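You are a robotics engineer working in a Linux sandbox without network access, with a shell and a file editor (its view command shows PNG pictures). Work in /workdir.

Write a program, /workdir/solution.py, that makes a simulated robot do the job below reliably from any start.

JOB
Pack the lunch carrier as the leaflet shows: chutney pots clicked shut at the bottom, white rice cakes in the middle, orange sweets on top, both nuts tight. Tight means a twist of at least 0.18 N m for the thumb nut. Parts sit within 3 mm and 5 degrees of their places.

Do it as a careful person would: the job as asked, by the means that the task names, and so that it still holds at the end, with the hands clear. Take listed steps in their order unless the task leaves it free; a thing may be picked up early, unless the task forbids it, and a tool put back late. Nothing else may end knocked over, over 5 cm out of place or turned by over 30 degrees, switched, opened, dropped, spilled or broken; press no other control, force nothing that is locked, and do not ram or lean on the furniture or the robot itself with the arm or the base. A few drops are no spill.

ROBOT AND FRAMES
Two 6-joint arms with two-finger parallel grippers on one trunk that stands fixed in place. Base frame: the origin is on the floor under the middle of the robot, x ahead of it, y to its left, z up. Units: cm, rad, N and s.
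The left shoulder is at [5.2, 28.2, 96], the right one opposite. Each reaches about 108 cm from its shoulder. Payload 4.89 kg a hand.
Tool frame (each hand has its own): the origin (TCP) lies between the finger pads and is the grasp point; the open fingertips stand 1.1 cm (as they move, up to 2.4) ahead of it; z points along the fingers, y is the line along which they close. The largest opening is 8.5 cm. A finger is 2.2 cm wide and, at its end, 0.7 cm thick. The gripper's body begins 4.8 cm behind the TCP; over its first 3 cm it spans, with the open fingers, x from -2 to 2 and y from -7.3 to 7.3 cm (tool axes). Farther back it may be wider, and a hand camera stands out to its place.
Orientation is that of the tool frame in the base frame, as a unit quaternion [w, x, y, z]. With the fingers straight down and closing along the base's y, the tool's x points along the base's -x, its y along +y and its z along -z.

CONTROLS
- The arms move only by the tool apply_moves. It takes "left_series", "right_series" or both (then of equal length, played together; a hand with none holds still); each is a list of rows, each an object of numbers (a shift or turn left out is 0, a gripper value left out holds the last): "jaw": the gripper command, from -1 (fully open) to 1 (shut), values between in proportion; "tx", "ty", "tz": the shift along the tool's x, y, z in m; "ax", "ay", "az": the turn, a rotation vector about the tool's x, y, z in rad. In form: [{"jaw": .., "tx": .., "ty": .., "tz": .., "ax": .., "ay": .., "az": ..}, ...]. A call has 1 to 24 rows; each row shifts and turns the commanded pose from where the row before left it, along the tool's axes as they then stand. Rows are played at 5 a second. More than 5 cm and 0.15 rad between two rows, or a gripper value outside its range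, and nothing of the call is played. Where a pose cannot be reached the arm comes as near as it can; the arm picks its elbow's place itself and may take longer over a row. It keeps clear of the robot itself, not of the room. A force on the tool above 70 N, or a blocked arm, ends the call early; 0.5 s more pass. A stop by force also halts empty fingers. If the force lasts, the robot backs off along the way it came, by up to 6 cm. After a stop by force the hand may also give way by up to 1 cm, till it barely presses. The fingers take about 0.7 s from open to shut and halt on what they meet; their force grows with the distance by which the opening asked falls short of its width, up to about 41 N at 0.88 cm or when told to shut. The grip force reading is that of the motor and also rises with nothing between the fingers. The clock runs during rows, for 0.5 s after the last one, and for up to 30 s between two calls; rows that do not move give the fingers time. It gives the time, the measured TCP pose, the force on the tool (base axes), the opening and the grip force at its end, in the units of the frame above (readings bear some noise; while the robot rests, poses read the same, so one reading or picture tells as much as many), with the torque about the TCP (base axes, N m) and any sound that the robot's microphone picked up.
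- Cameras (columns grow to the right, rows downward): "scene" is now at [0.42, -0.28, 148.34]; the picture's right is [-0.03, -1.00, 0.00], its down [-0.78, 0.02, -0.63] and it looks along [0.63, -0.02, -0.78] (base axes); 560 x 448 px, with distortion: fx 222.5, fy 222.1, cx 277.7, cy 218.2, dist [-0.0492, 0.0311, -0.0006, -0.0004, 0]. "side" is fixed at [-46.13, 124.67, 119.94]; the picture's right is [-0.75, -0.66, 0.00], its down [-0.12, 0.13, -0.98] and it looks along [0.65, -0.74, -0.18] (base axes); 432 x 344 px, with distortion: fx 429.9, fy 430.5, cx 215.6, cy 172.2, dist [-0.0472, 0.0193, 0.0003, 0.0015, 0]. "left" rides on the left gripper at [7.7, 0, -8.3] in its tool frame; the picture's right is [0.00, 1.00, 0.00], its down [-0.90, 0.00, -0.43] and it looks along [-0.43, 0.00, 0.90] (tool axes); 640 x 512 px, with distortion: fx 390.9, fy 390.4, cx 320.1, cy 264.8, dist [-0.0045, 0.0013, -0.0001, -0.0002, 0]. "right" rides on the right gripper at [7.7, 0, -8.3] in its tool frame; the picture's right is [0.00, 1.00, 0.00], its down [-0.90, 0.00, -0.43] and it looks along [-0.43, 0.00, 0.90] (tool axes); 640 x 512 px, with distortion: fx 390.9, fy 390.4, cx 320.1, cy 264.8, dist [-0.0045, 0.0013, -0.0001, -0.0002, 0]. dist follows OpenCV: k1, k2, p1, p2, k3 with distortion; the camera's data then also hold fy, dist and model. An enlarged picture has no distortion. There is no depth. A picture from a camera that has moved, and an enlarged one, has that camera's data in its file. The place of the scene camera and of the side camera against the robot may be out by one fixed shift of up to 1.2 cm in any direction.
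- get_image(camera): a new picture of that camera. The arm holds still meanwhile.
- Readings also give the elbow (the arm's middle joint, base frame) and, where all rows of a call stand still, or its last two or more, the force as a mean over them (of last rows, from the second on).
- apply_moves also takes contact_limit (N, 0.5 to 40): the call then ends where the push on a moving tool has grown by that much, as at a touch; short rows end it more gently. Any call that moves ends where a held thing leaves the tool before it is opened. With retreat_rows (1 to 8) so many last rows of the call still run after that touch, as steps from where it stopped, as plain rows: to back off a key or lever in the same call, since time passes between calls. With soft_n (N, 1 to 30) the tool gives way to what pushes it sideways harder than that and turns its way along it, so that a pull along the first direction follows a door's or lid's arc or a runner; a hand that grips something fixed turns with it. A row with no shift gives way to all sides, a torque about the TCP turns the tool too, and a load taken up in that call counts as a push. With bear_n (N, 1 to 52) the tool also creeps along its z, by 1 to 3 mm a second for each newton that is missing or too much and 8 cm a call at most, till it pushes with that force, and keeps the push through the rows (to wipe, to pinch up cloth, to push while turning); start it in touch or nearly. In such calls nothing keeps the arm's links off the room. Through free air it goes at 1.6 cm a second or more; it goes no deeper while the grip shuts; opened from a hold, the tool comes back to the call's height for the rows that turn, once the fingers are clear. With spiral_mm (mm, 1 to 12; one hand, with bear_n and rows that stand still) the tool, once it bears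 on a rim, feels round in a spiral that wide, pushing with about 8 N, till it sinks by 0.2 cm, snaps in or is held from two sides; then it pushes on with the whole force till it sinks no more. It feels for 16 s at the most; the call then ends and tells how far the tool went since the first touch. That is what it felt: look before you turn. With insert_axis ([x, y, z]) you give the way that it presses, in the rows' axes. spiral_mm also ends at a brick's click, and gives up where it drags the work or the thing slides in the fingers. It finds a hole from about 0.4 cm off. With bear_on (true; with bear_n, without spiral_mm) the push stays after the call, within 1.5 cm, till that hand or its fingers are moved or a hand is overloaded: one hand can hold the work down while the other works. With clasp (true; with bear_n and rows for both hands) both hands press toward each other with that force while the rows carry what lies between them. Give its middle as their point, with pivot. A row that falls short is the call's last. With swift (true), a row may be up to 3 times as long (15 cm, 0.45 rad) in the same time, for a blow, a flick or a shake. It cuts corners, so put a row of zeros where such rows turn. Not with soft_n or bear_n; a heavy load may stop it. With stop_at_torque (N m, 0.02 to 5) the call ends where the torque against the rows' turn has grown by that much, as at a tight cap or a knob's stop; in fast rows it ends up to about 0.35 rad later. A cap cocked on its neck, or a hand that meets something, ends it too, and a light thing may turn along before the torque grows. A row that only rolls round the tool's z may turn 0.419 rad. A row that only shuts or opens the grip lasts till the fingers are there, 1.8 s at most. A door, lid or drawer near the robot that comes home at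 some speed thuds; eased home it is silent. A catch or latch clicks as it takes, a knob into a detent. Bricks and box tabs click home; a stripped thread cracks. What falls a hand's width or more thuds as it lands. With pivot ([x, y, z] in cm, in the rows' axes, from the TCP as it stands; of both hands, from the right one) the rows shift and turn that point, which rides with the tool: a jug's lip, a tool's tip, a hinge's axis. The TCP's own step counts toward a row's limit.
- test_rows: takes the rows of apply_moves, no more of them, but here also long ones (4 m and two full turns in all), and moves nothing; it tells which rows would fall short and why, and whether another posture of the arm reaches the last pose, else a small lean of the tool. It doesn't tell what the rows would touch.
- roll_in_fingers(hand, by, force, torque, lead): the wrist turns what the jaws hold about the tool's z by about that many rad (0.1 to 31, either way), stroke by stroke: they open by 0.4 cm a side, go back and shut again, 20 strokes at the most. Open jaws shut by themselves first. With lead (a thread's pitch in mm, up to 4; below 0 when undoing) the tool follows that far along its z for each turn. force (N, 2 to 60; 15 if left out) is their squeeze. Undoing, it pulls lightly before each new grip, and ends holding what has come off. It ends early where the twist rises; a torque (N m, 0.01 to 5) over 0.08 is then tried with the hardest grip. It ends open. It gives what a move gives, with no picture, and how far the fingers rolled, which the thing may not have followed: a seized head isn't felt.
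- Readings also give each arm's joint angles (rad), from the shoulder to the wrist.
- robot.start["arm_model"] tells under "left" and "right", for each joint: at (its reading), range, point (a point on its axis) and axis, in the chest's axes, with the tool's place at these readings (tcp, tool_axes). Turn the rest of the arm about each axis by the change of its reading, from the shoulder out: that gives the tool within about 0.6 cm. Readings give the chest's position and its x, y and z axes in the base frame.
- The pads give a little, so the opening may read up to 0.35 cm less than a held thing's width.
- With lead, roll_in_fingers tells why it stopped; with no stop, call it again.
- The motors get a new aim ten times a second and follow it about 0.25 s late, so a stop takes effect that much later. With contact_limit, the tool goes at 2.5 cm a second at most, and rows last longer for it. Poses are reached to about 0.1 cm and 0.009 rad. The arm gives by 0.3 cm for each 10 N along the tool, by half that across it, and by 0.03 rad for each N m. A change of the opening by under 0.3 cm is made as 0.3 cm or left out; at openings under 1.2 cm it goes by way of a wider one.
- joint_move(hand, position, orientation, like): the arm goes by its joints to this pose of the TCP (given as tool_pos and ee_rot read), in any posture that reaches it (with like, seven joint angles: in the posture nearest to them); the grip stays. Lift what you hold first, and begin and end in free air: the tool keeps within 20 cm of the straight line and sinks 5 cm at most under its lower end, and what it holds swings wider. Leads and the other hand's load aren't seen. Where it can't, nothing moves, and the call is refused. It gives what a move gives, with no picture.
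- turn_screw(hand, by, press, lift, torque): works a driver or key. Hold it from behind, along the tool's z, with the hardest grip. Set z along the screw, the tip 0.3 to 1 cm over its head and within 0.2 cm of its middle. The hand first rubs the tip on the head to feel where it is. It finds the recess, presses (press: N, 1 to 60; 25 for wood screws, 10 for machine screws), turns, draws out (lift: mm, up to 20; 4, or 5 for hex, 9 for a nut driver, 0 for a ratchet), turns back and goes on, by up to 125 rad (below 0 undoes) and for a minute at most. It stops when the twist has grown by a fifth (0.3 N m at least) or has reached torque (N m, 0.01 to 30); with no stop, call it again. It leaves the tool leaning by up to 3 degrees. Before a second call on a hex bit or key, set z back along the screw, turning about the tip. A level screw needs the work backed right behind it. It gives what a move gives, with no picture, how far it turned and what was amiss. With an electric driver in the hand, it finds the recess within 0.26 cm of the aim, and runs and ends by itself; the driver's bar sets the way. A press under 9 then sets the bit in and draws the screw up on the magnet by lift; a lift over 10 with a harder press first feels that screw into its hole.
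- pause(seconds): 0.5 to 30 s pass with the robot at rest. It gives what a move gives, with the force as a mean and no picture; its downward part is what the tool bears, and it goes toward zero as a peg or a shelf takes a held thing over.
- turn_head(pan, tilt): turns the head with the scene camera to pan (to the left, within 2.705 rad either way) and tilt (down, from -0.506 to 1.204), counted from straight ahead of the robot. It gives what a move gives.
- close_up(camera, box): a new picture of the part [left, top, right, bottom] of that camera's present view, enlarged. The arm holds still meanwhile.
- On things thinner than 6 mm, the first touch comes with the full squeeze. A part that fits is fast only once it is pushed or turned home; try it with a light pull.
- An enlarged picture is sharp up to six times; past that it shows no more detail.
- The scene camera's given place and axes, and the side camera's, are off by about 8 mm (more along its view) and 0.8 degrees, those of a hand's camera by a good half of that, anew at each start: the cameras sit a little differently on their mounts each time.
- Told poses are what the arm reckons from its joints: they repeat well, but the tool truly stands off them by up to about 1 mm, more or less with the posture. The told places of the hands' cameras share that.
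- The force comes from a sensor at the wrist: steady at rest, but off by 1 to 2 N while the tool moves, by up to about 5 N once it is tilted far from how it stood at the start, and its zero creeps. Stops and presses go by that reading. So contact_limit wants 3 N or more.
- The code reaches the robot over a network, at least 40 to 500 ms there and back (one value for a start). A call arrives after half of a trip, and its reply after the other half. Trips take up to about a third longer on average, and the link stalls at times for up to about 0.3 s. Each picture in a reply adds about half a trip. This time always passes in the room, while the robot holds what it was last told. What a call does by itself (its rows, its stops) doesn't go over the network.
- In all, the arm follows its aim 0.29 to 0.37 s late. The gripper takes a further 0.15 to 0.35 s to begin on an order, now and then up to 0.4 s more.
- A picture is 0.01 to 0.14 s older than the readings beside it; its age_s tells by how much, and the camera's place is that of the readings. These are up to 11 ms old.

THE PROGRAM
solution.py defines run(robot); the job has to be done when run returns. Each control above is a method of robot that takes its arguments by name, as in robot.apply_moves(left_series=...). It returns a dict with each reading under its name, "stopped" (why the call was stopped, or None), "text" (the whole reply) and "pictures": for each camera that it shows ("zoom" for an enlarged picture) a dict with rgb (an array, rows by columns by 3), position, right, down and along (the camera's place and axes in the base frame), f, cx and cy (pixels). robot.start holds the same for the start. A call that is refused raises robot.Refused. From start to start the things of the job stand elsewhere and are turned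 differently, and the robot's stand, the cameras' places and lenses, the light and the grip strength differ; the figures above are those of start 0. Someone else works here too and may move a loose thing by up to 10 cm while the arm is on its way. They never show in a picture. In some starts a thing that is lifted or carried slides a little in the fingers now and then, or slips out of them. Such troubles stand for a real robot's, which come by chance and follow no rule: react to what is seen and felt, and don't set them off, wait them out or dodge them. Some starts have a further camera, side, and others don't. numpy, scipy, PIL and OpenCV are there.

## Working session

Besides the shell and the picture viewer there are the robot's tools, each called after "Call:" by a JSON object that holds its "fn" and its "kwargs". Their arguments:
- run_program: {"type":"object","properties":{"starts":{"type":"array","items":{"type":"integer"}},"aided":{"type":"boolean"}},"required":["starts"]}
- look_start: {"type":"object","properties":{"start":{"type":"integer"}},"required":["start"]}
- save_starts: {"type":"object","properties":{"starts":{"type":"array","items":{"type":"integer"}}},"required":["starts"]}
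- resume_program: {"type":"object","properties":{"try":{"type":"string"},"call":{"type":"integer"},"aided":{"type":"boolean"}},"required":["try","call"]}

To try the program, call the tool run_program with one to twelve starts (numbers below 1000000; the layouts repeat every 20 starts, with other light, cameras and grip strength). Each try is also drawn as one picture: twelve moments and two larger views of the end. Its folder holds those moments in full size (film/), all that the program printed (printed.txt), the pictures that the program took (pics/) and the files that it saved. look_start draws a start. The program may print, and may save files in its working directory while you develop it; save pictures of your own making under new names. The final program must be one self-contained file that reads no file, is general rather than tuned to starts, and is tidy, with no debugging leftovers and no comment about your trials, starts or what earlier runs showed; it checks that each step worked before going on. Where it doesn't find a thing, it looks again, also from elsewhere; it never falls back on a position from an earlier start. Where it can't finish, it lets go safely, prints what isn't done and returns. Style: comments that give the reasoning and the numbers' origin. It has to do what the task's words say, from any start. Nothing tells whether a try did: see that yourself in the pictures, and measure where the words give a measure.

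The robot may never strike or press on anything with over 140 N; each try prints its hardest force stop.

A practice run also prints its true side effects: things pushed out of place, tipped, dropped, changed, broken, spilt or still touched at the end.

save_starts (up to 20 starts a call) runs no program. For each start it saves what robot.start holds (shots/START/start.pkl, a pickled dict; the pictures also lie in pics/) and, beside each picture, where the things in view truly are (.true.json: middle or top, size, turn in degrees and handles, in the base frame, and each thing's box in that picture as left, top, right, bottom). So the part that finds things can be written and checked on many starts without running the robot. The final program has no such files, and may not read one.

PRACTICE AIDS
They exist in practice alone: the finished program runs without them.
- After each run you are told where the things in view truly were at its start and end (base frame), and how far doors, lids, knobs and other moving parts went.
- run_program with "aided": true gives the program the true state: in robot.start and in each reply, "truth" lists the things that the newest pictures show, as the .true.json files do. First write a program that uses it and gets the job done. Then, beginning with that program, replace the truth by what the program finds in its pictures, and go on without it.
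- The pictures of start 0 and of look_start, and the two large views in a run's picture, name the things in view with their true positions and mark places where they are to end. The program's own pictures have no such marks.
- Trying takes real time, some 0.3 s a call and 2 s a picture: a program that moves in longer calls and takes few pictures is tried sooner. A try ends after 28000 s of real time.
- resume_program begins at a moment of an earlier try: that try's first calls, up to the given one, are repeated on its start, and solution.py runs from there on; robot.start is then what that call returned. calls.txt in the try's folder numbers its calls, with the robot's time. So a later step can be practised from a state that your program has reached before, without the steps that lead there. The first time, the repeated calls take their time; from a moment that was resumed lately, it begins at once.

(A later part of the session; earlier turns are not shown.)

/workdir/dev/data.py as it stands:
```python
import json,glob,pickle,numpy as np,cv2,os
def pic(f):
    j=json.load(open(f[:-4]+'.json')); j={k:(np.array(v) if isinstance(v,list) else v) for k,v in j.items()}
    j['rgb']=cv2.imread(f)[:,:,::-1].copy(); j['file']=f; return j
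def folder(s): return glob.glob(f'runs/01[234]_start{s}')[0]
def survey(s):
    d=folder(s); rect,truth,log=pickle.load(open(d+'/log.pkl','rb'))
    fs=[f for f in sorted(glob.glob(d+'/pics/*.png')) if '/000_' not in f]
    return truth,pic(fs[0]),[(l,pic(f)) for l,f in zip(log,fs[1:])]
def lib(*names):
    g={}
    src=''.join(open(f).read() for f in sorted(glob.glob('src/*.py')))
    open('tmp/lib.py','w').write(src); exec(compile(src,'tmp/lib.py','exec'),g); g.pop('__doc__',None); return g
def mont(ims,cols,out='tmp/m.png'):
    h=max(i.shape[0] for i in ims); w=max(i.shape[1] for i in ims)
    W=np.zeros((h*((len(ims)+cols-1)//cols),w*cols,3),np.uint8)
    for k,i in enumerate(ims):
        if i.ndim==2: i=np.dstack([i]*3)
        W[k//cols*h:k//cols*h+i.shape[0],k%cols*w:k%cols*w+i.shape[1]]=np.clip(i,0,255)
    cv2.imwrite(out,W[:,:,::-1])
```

```bash
cd /workdir && cat src/g_pack.py
```

```text
# ---------------------------------------------------------------- handling things

LEANS = np.radians((0, 10, -10, 20, -20, 30, -30, 40, -40, 50, -50))
IN_HAND = {TIN: (0.2, 0.1, 0.3, 0.02, 0.04, 0.02), LID: (0.2, 0.2, 0.3, 0.03, 0.03, 0.03),
           HANDLE: (0.25, 0.08, 0.3, 0.02, 0.04, 0.01)}


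class Hands(Bench):

    def reach(self, arm, part, grip, grasp):
        """Brings the open fingers round the part, after a last look from just above it."""
        above = 5.0 if isinstance(grip, Pinch) else max(part.kind.height + 2, 5.5) - grip.tip
        freedom = (0.1, 0.1, 0.1, 0, 0, 0) if isinstance(grip, Pinch) else flat(part.kind)
        arm.jaws(grip.wide)
        self.go(arm, withdrawn(part.T @ grasp, above))
        supposed = part.T
        if not self.see(part, arm.look(0.5), freedom) and not isinstance(grip, Pinch) or apart(part.T, supposed) > 0.6:
            raise Trouble(f"the {part.kind.name} is not where it was")
        arm.settle(withdrawn(part.T @ grasp, above))
        way = (part.T @ grasp - withdrawn(part.T @ grasp, above))[:3, 3]
        goal = pose(way) @ arm.aim
        if arm.move(goal, step=0.5, feel=5) and np.linalg.norm((arm.aim - goal)[:3, 3]) > 0.4:
            raise Trouble(f"the fingers met something on the way to the {part.kind.name}")

    def pick(self, arm, part, grip, grasp):
        self.reach(arm, part, grip, grasp)
        for asked in grip.asked - 0.05 * np.arange(5):
            # Food is gripped no harder than needed. The jaws make no small steps, so they start afresh.
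            arm.jaws(max(asked, 0))
            if arm.read("gripper_force") > 1.0:
                break
            arm.jaws(grip.loose)
        arm.grip = grip
        if not arm.holding:
            raise Trouble(f"the fingers missed the {part.kind.name}")
        arm.held, arm.held_at, arm.taken_from = part, inv(arm.pose) @ part.T, part.T
        self.check_hold(arm, play=0.5)      # the closing fingers push the part to their middle
        arm.move(raised(arm.aim, 2), step=0.7)

    def check_hold(self, arm, play=0.15):
        """Measures how the part sits in the fingers now. So close up, half the pixels are plenty,
        and faint edges in the hand's shadow stand out better. One picture tells little about
        depth, so a slide is believed only where it fits clearly better than a firm hold."""
        part = arm.held
        if not arm.holding:
            raise Trouble(f"the {part.kind.name} has slipped out")
        if isinstance(arm.grip, Pinch):
            return
        views, others = [arm.look(0.5)], [other for other in self.parts if other is not part]
        firm, slid = (Part(part.kind, part.T, part.kind.held) for _ in range(2))
        agreed, fit = max((locate(firm, views, play * flat(part.kind), others), firm),
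                          (locate(slid, views, IN_HAND.get(part.kind, (0.06, 0.04, 0.3, 0, 0, 0)), others) - 0.07, slid), key=first)
        if agreed > SEEN:
            part.T, arm.held_at = fit.T, inv(arm.pose) @ fit.T

    def lower(self, arm, goal, height):
        """Sets the held part down by feel. The arm stops late, so the last stretch is slow. An early
        touch within 0.9 cm may come from a slide in the fingers; the next look decides."""
        part = arm.held
        arm.settle(raised(goal @ inv(arm.held_at), height), arm.held_at[:3, 3])
        if not arm.sink(height - 0.4, feel=4):
            arm.sink(0.55, feel=3, step=0.08)
        if part.T[2, 3] - goal[2, 3] > 0.9:
            raise Trouble(f"the {part.kind.name} does not go down")

    def let_go(self, arm, rise):
        self.parts.remove(arm.held)
        self.last_seen, arm.held = arm.held.middle, None
        arm.jaws(arm.grip.loose)
        arm.move(withdrawn(arm.aim, rise), step=1.5)

    def set_down(self, arm, goal):
        part = arm.held
        self.go(arm, raised(goal @ inv(arm.held_at), 5.5))
        self.check_hold(arm)
        self.lower(arm, goal, 5.5)
        self.let_go(arm, 6)
        self.parts.append(Part(part.kind, goal))

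    def free_spots(self, part):
        """Poses on the near side of the table with the most room all round."""
        grid = plan_grid(self.table.T[:2, 3], self.table.kind.radius, self.table.T[2, 3], 3.0).reshape(-1, 3)
        grid = grid[(grid[:, 0] < self.table.T[0, 3] - 5) & (self.table.distance(grid) < 0.01)]
        spots = np.array([level(p, yaw) for p in grid for yaw in np.arange(0, part.kind.period + 0.01, np.pi / 8)])
        points = part.kind.bulk[::3] @ spots[:, :3, :3].transpose(0, 2, 1) + spots[:, None, :3, 3]
        room = [-2 * self.table.beside(points)]
        room += [other.beside(points) - 5 * (other.kind in (FRAME, LEAFLET)) for other in self.parts if other is not part]
        room = np.min(room, axis=(0, 2))
        return [spots[k] for k in np.argsort(-room)[:4] if room[k] > 2]

    def set_aside(self, part, limit):
        """Takes a part to a free spot, if that is less awkward than limit; tells whether it did."""
        goals = [T for spot in self.free_spots(part) for T in alike(part.kind, spot)]
        cost, arm, start, grasp, goal = plan_transfer(self.arms, part, goals, self.obstacles, LEANS)
        if cost < limit:
            part.T = start
            self.pick(arm, part, GRIPS[part.kind], grasp)
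            self.set_down(arm, goal)
        return cost < limit

    def rescue(self, part):
        cost, arm, grip, grasp, goal = plan_rescue(self.arms, part, self.free_spots(part), self.obstacles)
        if np.isinf(cost):
            raise Trouble(f"no way to take hold of the {part.kind.name}")
        self.pick(arm, part, grip, grasp)
        self.set_down(arm, goal)

    def clear_ground(self):
        """Moves what the growing carrier would fence in, such as the handle that lies between it
        and the leaflet."""
        full = Part(Kind("full carrier", [block(ROD_TOP - 1, 6.2)]), self.placed[0].T)
        for part in self.loose:
            if apart(part.T, full.T) < 18:
                later = plan_transfer(self.arms, part, alike(part.kind, raised(full.T, ROD_TOP + 3)), self.obstacles + [full], LEANS)[0]
                if later > 1.5:
                    self.set_aside(part, later - 1)

    def empty_hand(self, arm):
        """Puts back what the hand holds, or else sets it down on what is under it, and backs off."""
        if arm.held and arm.holding:
            try:
                return self.set_down(arm, arm.taken_from)
            except Trouble:
                if arm.held and arm.holding:
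                    arm.sink(arm.held.middle[2] - self.table.T[2, 3], feel=4, step=0.3)
        rise = 5 if arm.posture(raised(arm.aim, 5)[None], np.zeros((0, 4)))[0] > 1 else 0
        if arm.held:
            self.let_go(arm, rise)
        else:
            arm.jaws(min(arm.width + 0.6, OPEN))
            arm.move(withdrawn(arm.aim, rise), step=1.5)


# ---------------------------------------------------------------- the job

FEELING_ROUND = [pose(), *all_round(0, y=0.15)[::6], pose()]
# A nut takes six turns down to the handle. The nuts lie outside the tins' rim, so one alone would tip
# the lid, and the other would shake the food in grinding it flat: both are first run just short of home.
RUN_DOWN = 6 * 2 * np.pi - 0.3
# N m. The first must be reached and is over the 0.18 asked for; the second adds a margin for the noise
# of the reading, as far as the fingers do not slip.
SNUG, FIRM = 0.23, 0.33


class Packer(Hands):

    def __init__(self, robot):
        super().__init__(robot)
        self.fastened = set()   # steps whose pot lid has clicked or whose nut is run down
        self.to_tighten = [(step, torque) for torque in (SNUG, FIRM) for step in (15, 14)]

    def seat(self, step):
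        """Where the part of this step belongs. A loose lid belongs on its pot, wherever that stands;
        a shut one takes the pot along, and so belongs over the well."""
        kind, base, offset = STEPS[step]
        return (self.seat(base) if kind is CAP and step in self.fastened else self.placed[base].T) @ level(offset)

    def accept(self, step, part):
        """Counts the part as placed if it sits within 2 mm of the step's place; the rods see to that
        for what is threaded on them. A fastened part sits lower than it was set down."""
        kind, base, _ = STEPS[step]
        off = inv(self.seat(step)) @ part.T
        if (part.kind is kind and np.hypot(*off[:2, 3]) < (0.2 if base else 0.7) and -0.9 < off[2, 3] < 0.25
                and not (kind.period and abs(wrap(heading(off), kind.period)) > 0.08)):
            self.placed[step] = part
        return step in self.placed

    def confirm(self, step, view):
        """Looks for the part of this step at its place, unless all of its kind are known to be elsewhere."""
        kind = STEPS[step][0]
        part = self.placed.pop(step, Part(kind, self.seat(step)))
        self.parts = [other for other in self.parts if other.kind is not kind or np.linalg.norm(other.middle - part.middle) > 0.7]
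        if len(self.all(kind)) < kind.count and self.see(part, view, flat(kind)):
            self.parts.append(part)
            self.accept(step, part)
        return step in self.placed

    def inspect(self):
        """Looks down on the carrier, and notes which parts of the open tier are in their places;
        tells whether the carrier is there."""
        frame, view = self.placed[0], None
        for arm in sorted(self.arms, key=lambda arm: arm is not self.busy):
            yaw = heading(arm.aim @ FINGERS_DOWN)
            yaw += wrap(heading(frame.T) + np.pi / 2 - yaw, np.pi)      # a rod on either side of the fingers
            view = view or self.view(arm, carry(frame.T, (0, 0, ROD_TOP)), 21, yaw, -0.44)
        if not view:
            raise Trouble("no hand gets over the carrier")
        contents = list(itertools.takewhile(lambda step: not STEPS[step][0].period, range(self.tier + 1, len(STEPS) + 1)))
        # The lid has much the outline of the open tin: what tells is that it hides the contents.
        covered = self.next_step and self.next_step not in contents and not any(
            self.see(self.placed[step], view, flat(STEPS[step][0]) / 6) for step in contents[-2:])
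        seen = covered and self.confirm(self.next_step, view)
        if not seen and (seen := self.follow_carrier(view, FLAT / 2)):
            for step in reversed(contents):
                hidden = step in self.placed and STEPS[step][0] is POT and any(
                    apart(cap.T, self.placed[step].T) < 2 for cap in self.all(CAP))
                if STEPS[step][1] in self.placed and not hidden:
                    self.confirm(step, view)
        # The eyelets have a millimetre of play on the rods, so these are measured by themselves.
        return self.see(frame, view, FLAT / 3) or seen

    def survey(self, yaw):
        """Looks at everything afresh, and closely at what has come to lie somewhere new."""
        before = self.loose
        views = [view for arm in self.arms for view in self.overview(arm, yaw)]
        self.take_stock(views)
        for part in self.loose:
            if not any(old.kind is part.kind and apart(old.T, part.T) < 0.5 for old in before):
                self.examine(part)
        seen = self.inspect()
        for kind in GRIPS:
            if len(self.all(kind)) < kind.count:
                self.parts.append(Search(kind, views, self.parts, self.table).find(self.last_seen, 10)[1])
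                self.examine(self.parts[-1])
        if not seen and not any(apart(part.T, self.placed[0].T) < ROD_X for part in self.loose):
            raise Trouble("the carrier is not in sight")

    def fetch(self, kind, seat):
        """Picks up a loose part of this kind in a grasp that suits the seat: one that lies in or on
        something if there is one, else the handiest. Where that is hard, the part is set down on
        a free spot first, and taken anew."""
        for last_chance in (False, True):
            parts = [part for part in self.loose if part.kind is kind]
            if not parts:
                raise Trouble(f"no {kind.name} in sight")
            parts = [part for part in parts if part.T[2, 3] > self.stand(kind, part.T)[2, 3] + 0.25] or parts
            plans = [(*plan_transfer(self.arms, part, alike(kind, seat), self.obstacles, LEANS[:5]), part) for part in parts]
            cost, arm, start, grasp, goal, part = min(plans, key=first)
            if cost < 4 or last_chance or apart(part.T, seat) < 1 or not self.set_aside(part, cost - 1):
                break
        if np.isinf(cost):
            self.rescue(part)
            raise Trouble(f"the {kind.name} had to be freed first")
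        part.T = start
        self.pick(arm, part, GRIPS[kind], grasp)
        return arm, goal

    def put(self, step):
        """Takes the part over its place, aims by a picture that shows both, and sets it down."""
        kind, base, _ = STEPS[step]
        if kind is NUT:
            self.fastened.discard(step)
        arm, goal = self.fetch(kind, self.seat(step))
        turn = inv(self.seat(step)) @ goal
        if base == 0:   # high enough to show the rods' tips, then just over them
            rods = self.placed[0].T[2, 3] + ROD_TOP - goal[2, 3]
            high, low = rods + (3.5 if kind is NUT else 2.5), rods + 0.7 - (3.4 if kind is TIN else 0)
        else:
            high, low = self.placed[self.tier].T[2, 3] + TIN.height + 2 - goal[2, 3], (1.6 if kind is CAP else 1.0)
        aside = pose((-3 if kind is LID else 0, 0, 0))      # right over the carrier, the lid would hide it
        self.go(arm, raised(goal @ inv(arm.held_at), high) @ aside)
        self.check_hold(arm)
        view = arm.look()
        if not self.follow_carrier(view, (0.12, 0.12, 0, 0, 0, 0.003)):
            raise Trouble("the carrier is not where it was")
        if base != self.tier:
            self.see(self.placed[base], view, (0.05, 0.05, 0, 0, 0, 0))
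        arm.settle(raised(self.seat(step) @ turn @ inv(arm.held_at), high), arm.held_at[:3, 3])
        if arm.sink(high - low, feel=4):
            raise Trouble(f"the {kind.name} met something over its place")
        self.check_hold(arm)
        for shift in FEELING_ROUND if kind is NUT else FEELING_ROUND[:1]:
            self.lower(arm, self.seat(step) @ turn @ shift, low)
            if arm.held.T[2, 3] - goal[2, 3] < 0.22:    # a nut that stands on the rod's tip is 0.4 too high
                break
        self.let_go(arm, 7)
        self.inspect()
        if step not in self.placed and not any(apart(part.T, goal) < 1 for part in self.loose):
            raise Trouble(f"the {kind.name} is not in its place")

    def press_shut(self, cap):
        """Presses on the middle of the lid with the shut fingers, no harder than it takes."""
        arm = self.busy
        arm.jaws(0)
        on_top = hand_pose(carry(cap.T, (0, 0, CAP.height + fingertip(0))), heading(arm.aim @ FINGERS_DOWN))
        self.go(arm, raised(on_top, 3))
        arm.settle(raised(on_top, 0.5))
        for force in (25, 40):
            arm.sink(2.7, feel=force, step=0.12)
            arm.move(raised(on_top, 0.5), step=0.5)
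            if "snap" in arm.heard:
                return
        raise Trouble("the pot lid did not click")

    def turn_nut(self, nut, angle, torque):
        """Screws the nut down by this angle, or until it takes this torque; tells whether it does."""
        cost, arm, start, grasp, _ = plan_transfer(self.arms, nut, alike(NUT, nut.T), self.obstacles, [0])
        if np.isinf(cost):
            raise Trouble("no hand gets at the thumb nut")
        nut.T = start
        self.reach(arm, nut, GRIPS[NUT], grasp)
        stopped = None
        while angle > 0.2 and not stopped:
            stopped = arm.take_reply(self.robot.roll_in_fingers(hand=arm.side, by=min(angle, 30), torque=torque, lead=10 * PITCH))
            rolled = arm.reply["fingers rolled"]
            angle, nut.T = angle - max(rolled, 1), raised(nut.T, -PITCH * rolled / (2 * np.pi))
        arm.aim = arm.pose
        arm.move(raised(arm.aim, 5), step=1.5)
        return "torque asked" in str(stopped)

    def advance(self):
        """Does the next thing that the job needs."""
        fallen = [part for part in self.loose if tilt(part.T) > 0.02]
        unfastened = [step for step, part in self.placed.items() if part.kind in (CAP, NUT) and step not in self.fastened]
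        if fallen:
            self.rescue(max(fallen, key=lambda part: part.middle[2]))
            if not self.examine(self.parts[-1]):
                raise Trouble("what was set down has rolled away")
        elif unfastened:
            part = self.placed[unfastened[0]]
            if part.kind is CAP:
                self.press_shut(part)
            else:
                self.turn_nut(part, RUN_DOWN, SNUG)
            self.fastened.add(unfastened[0])
            if not self.inspect():
                raise Trouble("the carrier is not where it was")
        elif self.next_step:
            if any(self.accept(self.next_step, part) for part in self.loose):   # it has fallen into place
                return
            for arm in self.arms:
                arm.heard = ""
            if STEPS[self.next_step][0] is TIN and self.tier:
                self.clear_ground()
            self.put(self.next_step)
        else:
            step, torque = self.to_tighten[0]
            if not self.turn_nut(self.placed[step], 18 if torque == SNUG else 1.5, torque) and torque == SNUG:
                raise Trouble("the thumb nut does not come tight")
            del self.to_tighten[0]

    def undone(self):
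        return ([f"placing a {kind.name} (step {step})" for step, (kind, _, _) in STEPS.items() if step not in self.placed]
                + [f"fastening a {kind.name} (step {step})" for step, (kind, _, _) in STEPS.items()
                   if kind in (CAP, NUT) and step not in self.fastened]
                + [f"tightening a thumb nut (step {step})" for step, _ in self.to_tighten])

    def pack(self):
        """After any trouble the hand is emptied and the table looked over, each time from other sides."""
        disturbed, fewest, tries = False, len(self.undone()), 0
        while self.undone() and tries < 10:
            try:
                if disturbed and self.busy:
                    self.empty_hand(self.busy)
                if disturbed or not self.placed:
                    (self.survey if self.placed else self.prepare)(0.8 * wrap(tries, 3))
                disturbed = False
                self.advance()
            except (Trouble, self.robot.Refused) as trouble:
                print(f"Trouble: {trouble}.")
                disturbed = True
            left = len(self.undone())
            fewest, tries = min(fewest, left), 0 if left < fewest else tries + 1

    def stand_back(self):
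        arm = self.busy
        try:
            if arm and arm.held:
                self.empty_hand(arm)
            if arm:
                self.park(arm)
        except (Trouble, self.robot.Refused) as trouble:
            print(f"The {arm.side} hand could not be drawn back: {trouble}.")


def run(robot):
    packer = Packer(robot)
    packer.pack()
    packer.stand_back()
    print(f"Not done: {', '.join(packer.undone())}." if packer.undone() else "The carrier is packed.")
```

```bash
cd /workdir && cat src/d_arm.py src/c_vsearch.py
```

```text
# ---------------------------------------------------------------- one arm

OPEN = 8.5
# Link lengths, from the arm model: TCP to wrist, wrist link, the wrist's sideways offset
# from the plane of the arm, upper arm and forearm.
TO_WRIST, WRIST_LINK, WRIST_OFFSET, UPPER_ARM, FOREARM = 24.2, 10.0, 13.4, 42.5, 39.2


class Arm:
    """Turns goals in the base frame into rows. Rows count from the commanded pose, not from
    the measured one, so that is kept track of here, as aim."""

    def __init__(self, robot, side):
        self.robot, self.side, self.reply = robot, side, robot.start
        self.base = np.add(robot.start["arm_model"][side]["point"][0], robot.start["chest position"])
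        self.aim = self.pose
        self.camera = Camera()
        self.held, self.held_at = None, None    # the part in the fingers and its pose in the tool frame
        self.grip, self.taken_from = None, None     # how and where it was picked up
        self.heard = ""

    def read(self, name):
        return self.reply[f"{self.side}_{name}"]

    @property
    def pose(self):
        w, x, y, z = self.read("ee_rot")
        return pose(self.read("tool_pos"), Rotation.from_quat([x, y, z, w]).as_rotvec())

    @property
    def width(self):
        return self.read("grip_width")

    @property
    def holding(self):
        """Empty fingers read up to 0.2 N, unless they are shut on each other."""
        return self.read("gripper_force") > 0.5 and abs(self.width - self.grip.width) < 0.25

    def bearing(self, T):
        """The direction, seen from above, in which the arm points for these tool poses."""
        x, y, _ = np.moveaxis(T[..., :3, 3] - TO_WRIST * T[..., :3, 2] - self.base, -1, 0)
        return np.arctan2(y, x) + np.sign(self.base[1]) * np.arcsin(np.minimum(WRIST_OFFSET / np.hypot(x, y), 1))

    def posture(self, T, tool_spheres):
        """For many tool poses: the reach that is left (negative if none), the last joint's angle,
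        and the spheres of the hand, the wrist and the forearm's outer half."""
        bearing = self.bearing(T)
        ahead = np.column_stack([np.cos(bearing), np.sin(bearing), 0 * bearing])
        left = np.cross((0, 0, 1), ahead)
        link = np.cross(T[:, :3, 2], left)
        link /= np.linalg.norm(link, axis=1, keepdims=True)
        wrist = T[:, :3, 3] - TO_WRIST * T[:, :3, 2]
        knee = wrist - WRIST_LINK * link
        end = knee + np.sign(self.base[1]) * WRIST_OFFSET * left
        out, up = ((end - self.base) * ahead).sum(1), end[:, 2] - self.base[2]
        stretch = np.hypot(out, up)
        slope = np.arctan2(up, out) - np.arccos(np.clip(
            (stretch ** 2 + FOREARM ** 2 - UPPER_ARM ** 2) / (2 * stretch * FOREARM), -1, 1))
        forearm = np.cos(slope)[:, None] * ahead + np.outer(np.sin(slope), (0, 0, 1))
        roll = np.arctan2((link * T[:, :3, 1]).sum(1), -(link * T[:, :3, 0]).sum(1))
        links = [np.linspace(a, b, 4, axis=1) for a, b in
                 ((wrist + 2 * link, knee), (knee + 0.15 * (knee - end), end), (end, end - 20 * forearm))]
        middles = np.concatenate([tool_spheres[:, :3] @ T[:, :3, :3].transpose(0, 2, 1) + T[:, None, :3, 3], *links], 1)
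        # The last joint stops at 3.05 rad.
        spare = np.where((stretch > 30) & (np.abs(roll) < 2.9), UPPER_ARM + FOREARM - stretch, -1)
        return spare, roll, middles, np.r_[tool_spheres[:, 3], np.full(12, 4.6)]

    def line(self, A, B, step=4.0):
        """Poses from A to B, no further apart than a row may be. The hand turns the way round
        that keeps the last joint off its end stop."""
        ends = []
        for T in (A, B):
            yaw = self.bearing(T) + wrap(heading(T @ FINGERS_DOWN) - self.bearing(T))
            ends.append(np.r_[T[:3, 3], yaw, turn_of(level((0, 0, 0), -yaw) @ T @ FINGERS_DOWN)])
        change = ends[1] - ends[0]
        # The arm stops 0.3 s late and gives 33 N per cm; at 1.2 cm a row downwards, meeting
        # something unforeseen adds at most 60 N to the 70 N at which it stops.
        count = int(max(np.linalg.norm(change[:3]) / step, -change[2] / 1.2, np.linalg.norm(change[3:]) / 0.135)) + 1
        return [level(q[:3], q[3]) @ pose(turn=q[4:]) @ FINGERS_DOWN for q in np.linspace(*ends, count + 1)[1:]]

    def take_reply(self, reply):
        self.reply = reply
        self.heard += str(reply.get("heard", ""))
        if self.held:
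            self.held.T = self.pose @ self.held_at
        return reply["stopped"] or ("out of reach" if "out of reach" in reply["text"] else None)

    def play(self, rows, **options):
        return self.take_reply(self.robot.apply_moves(**{f"{self.side}_series": rows}, **options))

    def move(self, *goals, step=4.0, feel=None):
        """Straight lines through the goals. With feel it ends at a push of that many newtons,
        and tells whether it did; any other stop is trouble."""
        path = [self.aim]
        for goal in goals:
            path += self.line(path[-1], goal, step)
        path.append(path[-1])   # a still row lets the arm catch up before a picture or reading
        rows = [dict(zip(("tx", "ty", "tz", "ax", "ay", "az"), map(float, np.r_[T[:3, 3] / 100, turn_of(T)])))
                for T in (inv(A) @ B for A, B in zip(path, path[1:]))]
        for chunk in (rows[k:k + 24] for k in range(0, len(rows), 24)):
            stopped = self.play(chunk, **({"contact_limit": feel} if feel and len(chunk) > 1 else {}))
            if not stopped:
                continue
            reached = np.argmin([np.abs(T - self.pose).sum() for T in path])
            if "as much as was asked" in stopped:
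                # The aim stays on the line, as far along as the tool got.
                way = unit(path[-1][:3, 3] - path[0][:3, 3])
                self.aim = pose(way * ((self.pose - path[reached])[:3, 3] @ way)) @ path[reached]
                return True
            self.aim = self.pose
            if "left the tool" not in stopped or not self.held:
                raise Trouble(stopped)
            if not self.holding:
                raise Trouble(f"the {self.held.kind.name} has slipped out")
            # Food is held so lightly that it is sometimes told lost while the fingers still have it.
            return self.move(*path[reached + 1:-1], step=step, feel=feel)
        self.aim = path[-1]
        return False

    def settle(self, goal, point=(0, 0, 0)):
        """Brings a point of the tool frame to where goal has it, making up for the millimetre
        by which the arm stops short of its aim."""
        self.move(goal, step=1.0)
        for _ in range(2):
            short = carry(goal, point) - carry(self.pose, point)
            if np.linalg.norm(short[:2]) > 0.035:
                self.move(pose(np.clip(0.8 * short, -0.3, 0.3)) @ self.aim)

    def sink(self, depth, feel, step=0.5):
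        return self.move(raised(self.aim, -depth), step=step, feel=feel)

    def jaws(self, width):
        """The fingers halt where a light thing gives way before them; then the order is repeated."""
        for _ in range(4):
            if not self.play([{"jaw": float(1 - 2 * width / OPEN)}]):
                return
            self.aim = self.pose

    def look(self, scale=1.0):
        fingers = hand_spheres(self.width)
        fingers[:, :3] = carry(self.pose, fingers[:, :3])
        return View(self.robot.get_image(camera=self.side)["pictures"][self.side], self.camera, fingers, scale)


# ---------------------------------------------------------------- finding a fallen part

def lowest_point(kind, ups):
    """How far up a part's lowest point is from its origin, for upward directions in its frame."""
    look = kind.fallen
    return (ups @ np.vstack(look.lines + look.under + look.bodies)[::3].T).min(-1)


def unexplained_edges(view, known):
    """For eight directions, each pixel's distance from the nearest edge of that direction that
    belongs to none of the known parts."""
    across, down = (cv2.Sobel(view.detail, cv2.CV_32F, *order) for order in ((1, 0), (0, 1)))
    edges = cv2.Canny(np.int16(across), np.int16(down), 14, 28, L2gradient=True)
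    for part in known:
        _, pixels, normals = outline(part, view, known)
        stretch = np.clip(np.linalg.norm(pixels - np.roll(pixels, 1, 0), axis=1, keepdims=True), 1, 12) / 2
        for pixel, along in zip(pixels, stretch * normals[:, ::-1] * (1, -1)):
            cv2.line(edges, *np.int32(np.rint([pixel - along, pixel + along])).tolist(), 0, 2)
    direction = np.angle(((across + 1j * down) ** 2).sum(2)) / 2 + np.pi / 2
    return np.array([cv2.distanceTransform(
        np.uint8((edges == 0) | (np.abs(wrap(direction - k * np.pi / 8, np.pi)) > 0.33)), cv2.DIST_L2, 3) for k in range(8)])


class Search:
    """Looks for a part that may lie any way up, on the table or on the known parts. Poses are drawn
    at random, and the best are varied by less and less."""

    def __init__(self, kind, views, known, table):
        self.kind, self.views, self.known, self.table = kind, views, known, table
        self.random = np.random.default_rng(0)
        self.edges = [unexplained_edges(view, known) for view in views]
        self.colours = [view.likeness(kind.colour) for view in views]
        self.middle = np.array([0, 0, kind.height / 2])
        # The outline from each of many sides, as 64 points that each stand for an equal length.
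        k = np.arange(300) + 0.5
        self.sides = np.column_stack([np.sqrt(k * (300 - k)) * np.cos(2.4 * k), np.sqrt(k * (300 - k)) * np.sin(2.4 * k), k - 150]) / 150
        outlines = []
        for side in self.sides:
            points, pieces = edges_towards(Part(kind, None, kind.fallen), self.middle + 32 * side)
            way = np.cumsum(np.linalg.norm(np.cross(pieces, side), axis=1))
            chosen = np.searchsorted(way, way[-1] * (0.618 * np.arange(64) % 1))
            outlines.append((points[chosen] - self.middle, unit(pieces[chosen]), way[-1] / (2 * np.pi * kind.radius)))
        self.points, self.tangents, self.lengths = map(np.array, zip(*outlines))
        self.bulk = self.random.choice(kind.bulk, 12) - self.middle

    def score(self, turns, middles, slack, count, hiding=False):
        """The length of outline that lies within slack of an edge, less a charge for all of it,
        plus the share of the bulk that has the right colour."""
        total, back = 0, turns.transpose(0, 2, 1)
        for view, edges, colour in zip(self.views, self.edges, self.colours):
            to_eye = view.T[:3, 3] - middles
            side = (np.einsum("mij,mj->mi", back, to_eye) @ self.sides.T).argmax(1)
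            points = self.points[side, :count] @ back + middles[:, None]
            pixels = view.project(points)
            ahead = view.project(points + 0.1 * self.tangents[side, :count] @ back) - pixels
            direction = np.rint(np.arctan2(ahead[..., 1], ahead[..., 0]) * 8 / np.pi).astype(int) % 8
            at = view.index(pixels)
            off = edges[(direction, *at)] * np.linalg.norm(to_eye, axis=1, keepdims=True) / view.focal[0]
            shown = unhidden(points.reshape(-1, 3), view, self.known).reshape(off.shape) if hiding else view.free[at]
            total += self.lengths[side] * (shown * (1 / (1 + (off / slack) ** 4) - 0.35)).mean(1)
            total += 0.3 * (colour * view.free)[view.index(view.project(0.8 * self.bulk @ back + middles[:, None]))].mean(1)
        return total / len(self.views) - in_leaflet(self.kind, middles, self.known)

    def supported(self, turns, middles):
        """The middles, moved to a height between lying on the table and lying on what is near."""
        top = np.zeros(len(middles))
        for other in self.known:
            for piece in other.kind.blocks if other.kind is not LEAFLET else ():
                near = depth_outside([piece], carry(inv(other.T), middles)[:, :2]) < self.kind.radius
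                top[near] = np.maximum(top[near], other.T[2, 3] + piece[6] - self.table.T[2, 3])
        ground = self.table.T[2, 3] + turns[:, 2] @ self.middle - lowest_point(self.kind, turns[:, 2])
        return np.column_stack([middles[:, :2], np.clip(middles[:, 2], ground, ground + top)]), ground, top

    def draw(self, near, spread, count, tipped):
        """Random poses. If not tipped they are upright or upside down; else a quarter lie on the side."""
        tilts = np.where(self.random.random(count) < 0.25, 0.5, self.random.random(count))
        sides = self.random.uniform(0, 2 * np.pi, count) * (self.random.random(count) < 0.5)
        turns = Rotation.from_euler("ZXZ", np.column_stack(
            [self.random.uniform(0, 2 * np.pi, count), np.pi * (tilts if tipped else np.rint(tilts)), sides])).as_matrix()
        middles = near + self.random.normal(0, spread, (count, 3)) * self.random.choice((0.5, 1, 2), (count, 1))
        middles, ground, top = self.supported(turns, middles)
        middles[:, 2] = ground + top * np.maximum(self.random.uniform(-0.3, 1, count), 0) ** 1.5
        on_table = self.table.beside(middles) < 1.5
        return turns[on_table], middles[on_table]

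    def best(self, turns, middles, scores, count):
        """The best poses, but only one of any that are much alike."""
        order = np.argsort(-scores)[:40 * count]
        cells = np.rint(np.hstack([middles[order] / 1.2, 2 * turns[order, :, 2]]))
        order = order[np.sort(np.unique(cells, axis=0, return_index=True)[1])[:count]]
        return turns[order], middles[order], scores[order]

    def candidates(self, near, spread, tipped):
        slack, batches, size = 0.3 + 0.05 * self.kind.radius, [], 4 if tipped else 1
        for _ in range(int(3 + 2 * spread)):
            turns, middles = self.draw(near, spread, 1800 * size, tipped)
            batches.append(self.best(turns, middles, self.score(turns, middles, slack, 24), 75 * size))
        turns, middles, _ = self.best(*map(np.concatenate, zip(*batches)), 150 * size)
        for slack, count in zip(np.geomspace(slack, 0.14, 7), (100, 60, 40, 25, 15, 8, 4)):
            copies = 2500 * size // len(turns)
            turns, middles = np.repeat(turns, copies, 0), np.repeat(middles, copies, 0)
            change = self.random.normal(0, slack, (len(turns), 6)) * self.random.uniform(0.2, 1.5, (len(turns), 1))
            change[1::4, 5] *= 8        # the eyelets count for little, so their direction is found late
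            change[:, 3:5] *= tipped
            change[::copies] = 0
            turns = turns @ Rotation.from_rotvec(1.5 * change[:, 3:] / self.kind.radius).as_matrix()
            middles = self.supported(turns, middles + change[:, :3])[0]
            turns, middles, _ = self.best(turns, middles, self.score(turns, middles, slack, 64), count * size)
        return [pose(middle, Rotation.from_matrix(turn).as_rotvec()) @ pose(-self.middle) for turn, middle in zip(turns, middles)]

    def find(self, near, spread):
        """The likeliest pose near a point, as (rating, part). Mirror images offer edges that are roughly
        right, so the rating also asks that the pictures bear the edges out to the pixel."""
        found = []
        for T in self.candidates(near, spread, False) + self.candidates(near, spread, True):
            part = Part(self.kind, T, self.kind.fallen)
            adjust([part], self.views, (0.2, 0.2, 0.2, 0.05, 0.05, 0.05 * (self.kind.period > 0)), (3, 2, 1.5), self.known)
            score = self.score(part.T[None, :3, :3], part.middle[None], 0.14, 64, hiding=True)[0]
            found.append((score * agreement(part, self.views, self.known) ** 2, part))
        return max(found, key=first)
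```

```bash
cd /workdir && cat dev/fake.py dev/both.sh dev/build.sh dev/m.sh; cat dev/log.py
```

```text
import sys,time; sys.path.insert(0,'dev')
from data import *
G=lib(); globals().update(G)
np.set_printoptions(precision=1,suppress=True,linewidth=200)
class Fake:
    Refused=ValueError
    def __init__(s,n):
        s.start=pickle.load(open(f'shots/{n}/start.pkl','rb')); s.st=dict(s.start); s.T={}; s.rows=0
    def apply_moves(s,**k):
        h='left' if 'left_series' in k else 'right'; arm=s.P.arms[h=='right']; T=s.T.get(h,arm.pose)
        for r in k[h+'_series']:
            g=lambda *a:np.array([r.get(x,0) for x in a]); s.rows+=1
            assert np.linalg.norm(g('tx','ty','tz'))<=.05 and np.linalg.norm(g('ax','ay','az'))<=.42,r
            T=T@pose(g('tx','ty','tz')*100,g('ax','ay','az'))
            if 'jaw' in r:
                w=(1-r['jaw'])*4.25; gr=GRIPS.get(s.kind); s.st[h+'_grip_width']=gr.width if gr and abs(w-gr.asked)<.01 else w
        s.T[h]=T; s.st[h+'_tool_pos']=T[:3,3]; s.st[h+'_ee_rot']=np.roll(Rotation.from_matrix(T[:3,:3]).as_quat(),1)
        s.st[h+'_gripper_force']=5
        return dict(s.st,stopped=None,text='',heard='snap')
    def roll_in_fingers(s,**k): return dict(s.st,stopped='torque asked' if k['by']==18 else None,text='',**{'fingers rolled':min(k['by'],18 if k['by']!=18 else 1)})
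G['locate']=lambda *a,**k:1.; G['agreement']=lambda *a,**k:1.; Arm.look=lambda s:None; G['print']=lambda *a:out.append(str(a[0])) if a[0]!='tight' else 0
pt=plan_transfer; last={}
def ptl(arms,part,*a,**k):
    r=pt(arms,part,*a,**k); last[part]=r; return r
G['plan_transfer']=ptl
pick=Packer.pick
def pk(s,arm,part,grip,grasp):
    s.robot.kind=part.kind; r=last[part]
    out.append('%s%s %s%.0f %.1f'%('*' if sys._getframe(1).f_code.co_name=='set_aside' else '',part.kind.name.split()[-1][:4],arm.side[0].upper(),np.degrees(np.arcsin(-grasp[2,0]))+0,r[0])); pick(s,arm,part,grip,grasp)
Packer.pick=pk
def screw(s,arm,goal,h): s.lower(arm,goal,h); s.let_go(arm,7)
def rec(s,*a): raise KeyError
Packer.empty_hand=rec; G['colour_share']=lambda *a:1
put=Packer.put
def pu(s,step): s.robot.step=step; put(s,step)
Packer.put=pu
def see(s,part,view,fr):
    f=sys._getframe(1)
    if f.f_code.co_name=='confirm': return f.f_locals['step']<=s.robot.step
    if f.f_code.co_name=='<genexpr>': return s.robot.step<s.next_step
    return True
Bench.see=see
def world(s,n):
    f=f'tmp/table{n}.pkl'
    if not os.path.exists(f):
        import t_det; t=t_det.loadc(n)[2]; pickle.dump((t.T,t.kind.blocks),open(f,'wb'))
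    T,b=pickle.load(open(f,'rb')); s.set_table(Part(Kind('table',b),T))
    for arm in s.arms: arm.move(s.rest(arm))
    out.append(str([len([1 for v in s.overview(a,0)]) for a in s.arms]))
    s.parts=[Part(KINDS[i],T) for i,T in pickle.load(open(f'tmp/parts{n}.pkl','rb'))]; f=s.placed[0]=s.all(FRAME)[0]; f.T = level(f.T[:3, 3], wrap(heading(f.T), np.pi))
Arm.look=lambda s,*a:1
if __name__=='__main__':
  for n in map(int,sys.argv[1:]):
    out=[]; R=Fake(n); R.kind=None; P=R.P=Packer(R); Packer.prepare=lambda s,*a:world(s,n); t=time.time()
    try: P.pack()
    except (Trouble,KeyError) as e: out.append('TROUBLE '+str(e))
    print(n,'|'.join(out),'rows',R.rows,'%.0fs'%(time.time()-t),flush=True)
#!/bin/bash
export OMP_NUM_THREADS=1 OPENBLAS_NUM_THREADS=1; cd /workdir
python3 $1 $(seq 0 9) > tmp/a.txt 2>&1 & python3 $1 $(seq 10 14) 16 17 18 19 > tmp/b.txt 2>&1; wait; cat tmp/a.txt tmp/b.txt
#!/bin/bash
cd /workdir; cat src/*.py > solution.py
if [ "$1" != final ]; then cat dev/log.py >> solution.py; [ -n "$1" ] && cat "$1" >> solution.py; fi
python3 -c "import solution"
#!/bin/bash
/workdir/dev/l.sh "$@" | grep -v -E " (hold|confirm|placed|found|TAKE_STOCK|examined|EXAMINE|follow_carrier|inspect|PRINT|RESCUE|SURVEY)" | sed -E 's/ near \[[^]]*\]//; s/ [0-9.]+s$//; s/thumb //; s/chutney //' | cut -c1-${W:-130}


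# ======== development logging (not part of the final program)
import pickle as _pk, time as _time, traceback as _tb
np.set_printoptions(precision=2, suppress=True, linewidth=200)
_N={'frame':'carrier frame','tin':'lunch tin','handle':'carrier handle','sweet':'sweet ball'}
_S=dict(truth=None,n=0,t=0,fits=[],f=None)
def _log(*a):
    print('%4d %6.1f'%(_S['n'],_S['t']),*a,file=_S['f'],flush=True)
class _Spy:
    def __init__(s,r): s._r=r; s.start=r.start; s.Refused=r.Refused
    def __getattr__(s,name):
        def call(**k):
            r=getattr(s._r,name)(**k); _S['n']+=1; _S['t']=r.get('time',_S['t'])
            if r.get('pictures'):
                _S['truth']=r.get('truth')
                for c,p in r['pictures'].items(): p['n']='%03d_%s'%(_S['n'],c); p['truth']=r.get('truth')
            h='left' if 'left_series' in k or k.get('hand')=='left' else 'right'
            rows=k.get(h+'_series',[{}])
            if h+'_tool_pos' in r and (r['stopped'] or r.get('heard') or 'jaw' in rows[0] or 'contact_limit' in k or name!='apply_moves' or 'bear_n' in k or 'stop_at_torque' in k):
                _log('    ',name[:5],h[0],{a:b for a,b in k.items() if 'series' not in a and a!='hand'} or '',r[h+'_tool_pos'],'F',r[h+'_ft_force'],'Mz',r[h+'_moment'][2],'w',r[h+'_grip_width'],'g',r[h+'_gripper_force'],r.get('heard') or r.get('fingers rolled') or '',(r['stopped'] or '').split(': ')[-1][:50])
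            return r
        return call
_vi=View.__init__
def _vinit(s,picture,*a,**k):
    _vi(s,picture,*a,**k); s.n=picture.get('n'); s.truth=picture.get('truth')
View.__init__=_vinit
def _err(part,truth):
    T=[t for t in truth or [] if t['name']==_N.get(part.kind.name,part.kind.name)]
    if not T: return ''
    c=carry(part.T,(0,0,part.kind.height/2)); t=min(T,key=lambda t:np.linalg.norm(t['centre']-c))
    return 'err %s tilt %s'%(c-t['centre'],t['tilt'])+(' yaw %.1f'%np.degrees(wrap(heading(part.T)-np.radians(t['yaw']),np.pi)) if part.kind.period else '')
def _record(part,T0,q,freedom,by,views,others):
    _S['fits'].append(dict(kind=part.kind.name,look=([n for n in('standing','held','fallen') if getattr(part.kind,n) is part.look]+['standing'])[0],T0=T0,T=part.T,q=q,freedom=freedom,by=by,views=[(v.n,v.camera.mount,v.camera.table_tint,v.fingers,v.truth,v.rgb.shape[1]/640) for v in views],others=[(o.kind.name,o.T) for o in others if o is not part]))
_loc=locate
def locate(part,views,freedom,others=(),**k):
    T0=part.T; q=_loc(part,views,freedom,others,**k); d=inv(T0)@part.T
    by=[f.name for f in _tb.extract_stack()[:-1] if f.name not in('see','g','<genexpr>')][-1]
    _record(part,T0,q,freedom,by,views,others)
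    if len(views)<4: _log('  fit',by,part.kind.name,'q %.2f'%q+(' c %.2f'%colour_share(part,views[0]) if part.kind in(POT,CAP,SWEET) else ''),'moved',d[:3,3],np.degrees(turn_of(d)).round(1),_err(part,views[-1].truth))
    return q
_pt=plan_transfer
def plan_transfer(arms,part,*a,**k):
    t=_time.time(); r=_pt(arms,part,*a,**k)
    _log('  plan',part.kind.name,part.T[:2,3],'cost %.2f'%r[0],*([r[1].side,'lean %.0f'%np.degrees(np.arcsin(-r[3][2,0])),'yaw %.0f -> %.0f'%tuple(np.degrees(heading(T@r[3]@FINGERS_DOWN)) for T in(r[2],r[4])),r[4][:3,3]] if r[1] else []),'%.1fs'%(_time.time()-t))
    return r
def _wrap(cls,name,after=None,quiet=False):
    f=getattr(cls,name)
    def g(s,*a,**k):
        if not quiet: _log(name.upper(),*[x if isinstance(x,int) else getattr(x,'name',None) or x.kind.name for x in a if isinstance(x,(Kind,Part,int))])
        try: r=f(s,*a,**k)
        except Trouble as e: _log('!! TROUBLE in',name,e); raise
        if after: after(s,r,*a)
        return r
    setattr(cls,name,g)
def _dump(s):
    return dict(table=(s.table.T,s.table.kind.blocks),parts=[(p.kind.name,p.T) for p in s.parts],placed={k:s.parts.index(p) for k,p in s.placed.items()},fastened=set(s.fastened),tight=list(s.to_tighten),last=s.last_seen,cams=[(a.camera.mount,a.camera.table_tint,a.aim) for a in s.arms],busy=s.busy and s.arms.index(s.busy))
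def _restore(s,d):
    s.set_table(Part(Kind('table',d['table'][1]),d['table'][0])); K={k.name:k for k in KINDS}
    s.parts=[Part(K[k],T,K[k].fallen if tilt(T)>.02 else None) for k,T in d['parts']]; s.placed={k:s.parts[i] for k,i in d['placed'].items()}; s.busy=None if d['busy'] is None else s.arms[d['busy']]
    s.fastened,s.last_seen=d['fastened'],d['last']
    if not isinstance(d['tight'][0],int): s.to_tighten=d['tight']
    for a,(m,t,aim) in zip(s.arms,d['cams']): a.camera.mount,a.camera.table_tint,a.aim=m,t,aim
    if d['at']=='survey':
        try: s.survey(*d['args'])
        except Trouble as e: print(e)
_CK={}
def _check(name):
    f=getattr(Packer,name)
    def g(s,*a,**k):
        _CK[_S['n']]=dict(_dump(s),at=name,args=a); _pk.dump(_CK,open('ck.pkl','wb')); return f(s,*a,**k)
    setattr(Packer,name,g)
_check('advance'); _check('survey')
def _resume(*specs):
    def prepare(s,*a):
        C=[(int(x.split(':')[1]),_pk.load(open('/workdir/runs/%s/ck.pkl'%x.split(':')[0],'rb'))) for x in specs]
        n,c=min(C,key=lambda nc:sum(np.abs(a.pose-cam[2]).sum() for a,cam in zip(s.arms,nc[1][nc[0]]['cams'])))
        _S['n']=n; _restore(s,c[n])
    Packer.prepare=prepare
for _n in('put','set_aside','survey','rescue','prepare','press_shut','turn_nut','empty_hand'):
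    _wrap(Packer,_n)
_d=lambda p:'%s%s%s'%(p.kind.name,p.T[:3,3].round(1),'t%d'%np.degrees(tilt(p.T)) if tilt(p.T)>.01 else '')
_wrap(Bench,'calibrate',lambda s,r,a,*_:_log('  mount',a.camera.mount[:3,3],'z',r[1]))
_wrap(Bench,'take_stock',lambda s,r,*a:_log('  found',len(s.parts),*[_d(p) for p in s.parts if p not in list(s.placed.values())[1:]]))
_wrap(Bench,'examine',lambda s,r,*a:_log('  examined',r,_d(s.parts[-1]) if r else ''))
_wrap(Packer,'inspect',lambda s,r,*a:_log('  placed',*sorted(s.placed)),quiet=True)
_sf=Search.find
def _find(s,near,spread):
    t=_time.time(); r=_sf(s,near,spread); p=r[1]; q=agreement(p,s.views,s.known); truth=[t for v in s.views for t in v.truth or []]
    _record(p,pose(near),q,spread,'search',s.views,s.known)
    _log('  search',_d(p),'near',near,'views',len(s.views),'score %.2f q %.2f'%(r[0],q),_err(p,truth),'%.0fs'%(_time.time()-t)); return r
Search.find=_find
_pr=plan_rescue
def plan_rescue(arms,part,*a):
    t=_time.time(); r=_pr(arms,part,*a)
    _log('  rescue plan',_d(part),'cost %.2f'%r[0],*([r[1].side,'width',r[2].width,'hand %.0f -> %.0f'%tuple(np.degrees(tilt(T@r[3]@FINGERS_DOWN)) for T in(part.T,r[4])),'goal',r[4][:3,3],'t%d'%np.degrees(tilt(r[4]))] if r[1] else []),'%.1fs'%(_time.time()-t))
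    return r
def print(*a,**k):
    import builtins
    if 'file' in k: return builtins.print(*a,**k)
    builtins.print(_S['n'],*[x[:400 if a[0]=='END' else 70].replace('Trouble: the ','') for x in a]); _log('!! PRINT',*a)
def _report(truth):
    by=lambda n:[t for t in truth if t['name']==n]
    P=lambda t:level(t['centre'],np.radians(t['yaw']))
    if not by('carrier frame'): return 'no frame'
    F=P(by('carrier frame')[0])@level((0,0,-7.5)); out=[]
    for t in truth:
        k=[k for k in GRIPS if _N.get(k.name,k.name)==t['name']]
        if not k: continue
        k=k[0]; c=carry(inv(F),t['centre'])-(0,0,k.height/2); seats=[np.zeros(3)]
        for kk,b,o in STEPS.values(): seats.append(seats[b]+o)
        d=min((c-s+(0,0,{NUT:.6,CAP:.1}.get(k,0)) for s,st in zip(seats[1:],STEPS.values()) if st[0] is k),key=np.linalg.norm)
        out.append('%s %.2f%s'%(k.name.split()[-1],np.linalg.norm(d),'/t%d'%t['tilt'] if t['tilt'] else ''))
    return ' '.join(out)
_pa=Packer.pack
def _pack(s):
    r=_pa(s)
    if 'truth' in s.robot.start and len(s.placed)>12:
        T=[]; a=s.arms[1]; c=carry(s.placed[0].T,(0,0,6))
        for yaw,lean in ((-.7,.44),(.3,.44),(1.3,.44),(.3,-.44)):
            v=s.view(a,c,36,yaw,lean)
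            for tr in (v.truth,s.robot.get_image(camera='scene')['truth'] if lean<0 else []):
                T=[u for u in T if not any(u['name']==t['name'] and np.linalg.norm(np.subtract(u['centre'],t['centre']))<1.5 for t in tr)]+list(tr)
        print('END',_report(T))
    return r
Packer.pack=_pack
_run=run
def run(robot):
    _S['f']=open('log.txt','w'); t=_time.time()
    try: _run(_Spy(robot))
    except Trouble as e: print('TROUBLE',e)
    finally:
        _pk.dump(_S['fits'],open('fits.pkl','wb')); _log('real %.0f s'%(_time.time()-t))
```

```bash
cd /workdir && cat dev/l.sh dev/lg.sh; grep -n -E "plan handle|rescue plan|SET_ASIDE" runs/037_start15/log.txt | head -20; ls runs/037_start15; ls tmp/parts*.pkl | wc -l; ls shots | tr '\n' ' '; cat dev/data.py | head -40
```

```text
#!/bin/bash
/workdir/dev/lg.sh "$@" | grep -v -E " c[45] .*g [0-9.]+ $| plan |IN_PLACE|follow_carrier tin q 0.[89]" | sed 's/fit //; s/check_hold/hold/; s/moved //'
#!/bin/bash
# short view of a log: lg.sh run from to
awk -v a=${2:-0} -v b=${3:-99999} '$1>=a && $1<=b' /workdir/runs/$1/log.txt | grep -v -E "apply [lr]  \[.* g 0\.[0-9] +$" | sed -E "s/\{'contact_limit': ([0-9]+)\}/c\1/; s/the force on the tool changed.*/TOUCH/; s/ +/ /g; s/\[ /[/g; s/ \]/]/g; s/([0-9])\. /\1 /g; s/([0-9])\.\]/\1]/g; s/-0([] ])/0\1/g; s/ \[0 0 0\]//; s/ tilt 0//; s/^ ?([0-9]+) [0-9.]+/\1/; s/,//g; s/ apply//; s/ Mz -?0\.0[0-9]?//" | cut -c1-190
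149: 207  438.4   plan handle [76.18  6.89] cost inf 0.2s
150: 207  438.4 SET_ASIDE handle
151: 207  438.4   plan handle [76.18  6.89] cost inf 0.2s
224: 292  602.9   plan handle [76.18  6.89] cost inf 0.2s
225: 292  602.9 SET_ASIDE handle
226: 292  602.9   plan handle [76.18  6.89] cost inf 0.2s
277: 350  717.5 SET_ASIDE sweet
344: 441  925.9   plan handle [76.16  6.87] cost inf 0.1s
345: 441  925.9 SET_ASIDE handle
346: 441  925.9   plan handle [76.16  6.87] cost inf 0.1s
348: 441  925.9   rescue plan handle[76.2  6.9 74. ] cost 1.02 left width 7.45 hand 20 -> 20 goal [45.38  3.37 73.59] t0 1.3s
365: 473 1008.9   plan handle [76.15  6.88] cost inf 0.1s
366: 473 1008.9 SET_ASIDE handle
367: 473 1008.9   plan handle [76.15  6.88] cost inf 0.1s
369: 473 1008.9   rescue plan handle[76.1  6.9 74. ] cost 1.02 left width 7.45 hand 20 -> 20 goal [45.38  3.37 73.59] t0 1.2s
386: 504 1089.8   plan handle [76.23  6.89] cost inf 0.1s
387: 504 1089.8 SET_ASIDE handle
388: 504 1089.8   plan handle [76.23  6.89] cost inf 0.3s
390: 504 1089.8   rescue plan handle[76.2  6.9 74. ] cost 1.02 left width 7.45 hand 20 -> 20 goal [45.38  3.37 73.59] t0 2.0s
407: 535 1175.5   plan handle [76.22  6.87] cost inf 0.1s
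calls.txt
ck.pkl
film
film.png
fits.pkl
log.txt
pics
printed.txt
solution.py
19
0 1 10 11 12 13 14 15 16 17 18 19 2 3 4 5 6 7 8 9 import json,glob,pickle,numpy as np,cv2,os
def pic(f):
    j=json.load(open(f[:-4]+'.json')); j={k:(np.array(v) if isinstance(v,list) else v) for k,v in j.items()}
    j['rgb']=cv2.imread(f)[:,:,::-1].copy(); j['file']=f; return j
def folder(s): return glob.glob(f'runs/01[234]_start{s}')[0]
def survey(s):
    d=folder(s); rect,truth,log=pickle.load(open(d+'/log.pkl','rb'))
    fs=[f for f in sorted(glob.glob(d+'/pics/*.png')) if '/000_' not in f]
    return truth,pic(fs[0]),[(l,pic(f)) for l,f in zip(log,fs[1:])]
def lib(*names):
    g={}
    src=''.join(open(f).read() for f in sorted(glob.glob('src/*.py')))
    open('tmp/lib.py','w').write(src); exec(compile(src,'tmp/lib.py','exec'),g); g.pop('__doc__',None); return g
def mont(ims,cols,out='tmp/m.png'):
    h=max(i.shape[0] for i in ims); w=max(i.shape[1] for i in ims)
    W=np.zeros((h*((len(ims)+cols-1)//cols),w*cols,3),np.uint8)
    for k,i in enumerate(ims):
        if i.ndim==2: i=np.dstack([i]*3)
        W[k//cols*h:k//cols*h+i.shape[0],k%cols*w:k%cols*w+i.shape[1]]=np.clip(i,0,255)
    cv2.imwrite(out,W[:,:,::-1])
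```

Call:
{"fn": "look_start", "kwargs": {"start": 15}}

```text
time: 0.0
left_tool_pos: [62.9, 26.97, 101.16]
left_ee_rot: [-0.001, 0.0, 1.0, 0.0]
left_ft_force: [0.0, 0.0, 0.0]
left_moment: [0.0, 0.0, 0.0]
left_grip_width: 8.51
left_gripper_force: 0.0
left_joint angles: [0.028, 0.237, 0.0, 1.642, 1.878, 1.571, 0.028]
left_elbow: [15.99, 41.0, 137.3]
right_tool_pos: [62.27, -36.16, 105.8]
right_ee_rot: [0.001, 0.0, 1.0, 0.0]
right_ft_force: [0.0, 0.0, 0.0]
right_moment: [0.0, 0.0, 0.0]
right_grip_width: 8.51
right_gripper_force: 0.0
right_joint angles: [-0.136, 0.155, 0.0, 1.621, 1.777, 1.571, -0.136]
right_elbow: [12.6, -42.18, 138.01]
chest position: [-0.0, 0.0, 95.99]
chest axes: [[1.0, 0.0, 0.0], [0.0, 1.0, 0.0], [0.0, 0.0, 1.0]]
head pan, tilt: [-0.016, 0.897]
pictures: runs/038_start15/pics/000_scene.png, runs/038_start15/pics/000_right.png, runs/038_start15/pics/000_left.png, runs/038_start15/pics/000_side.png
```

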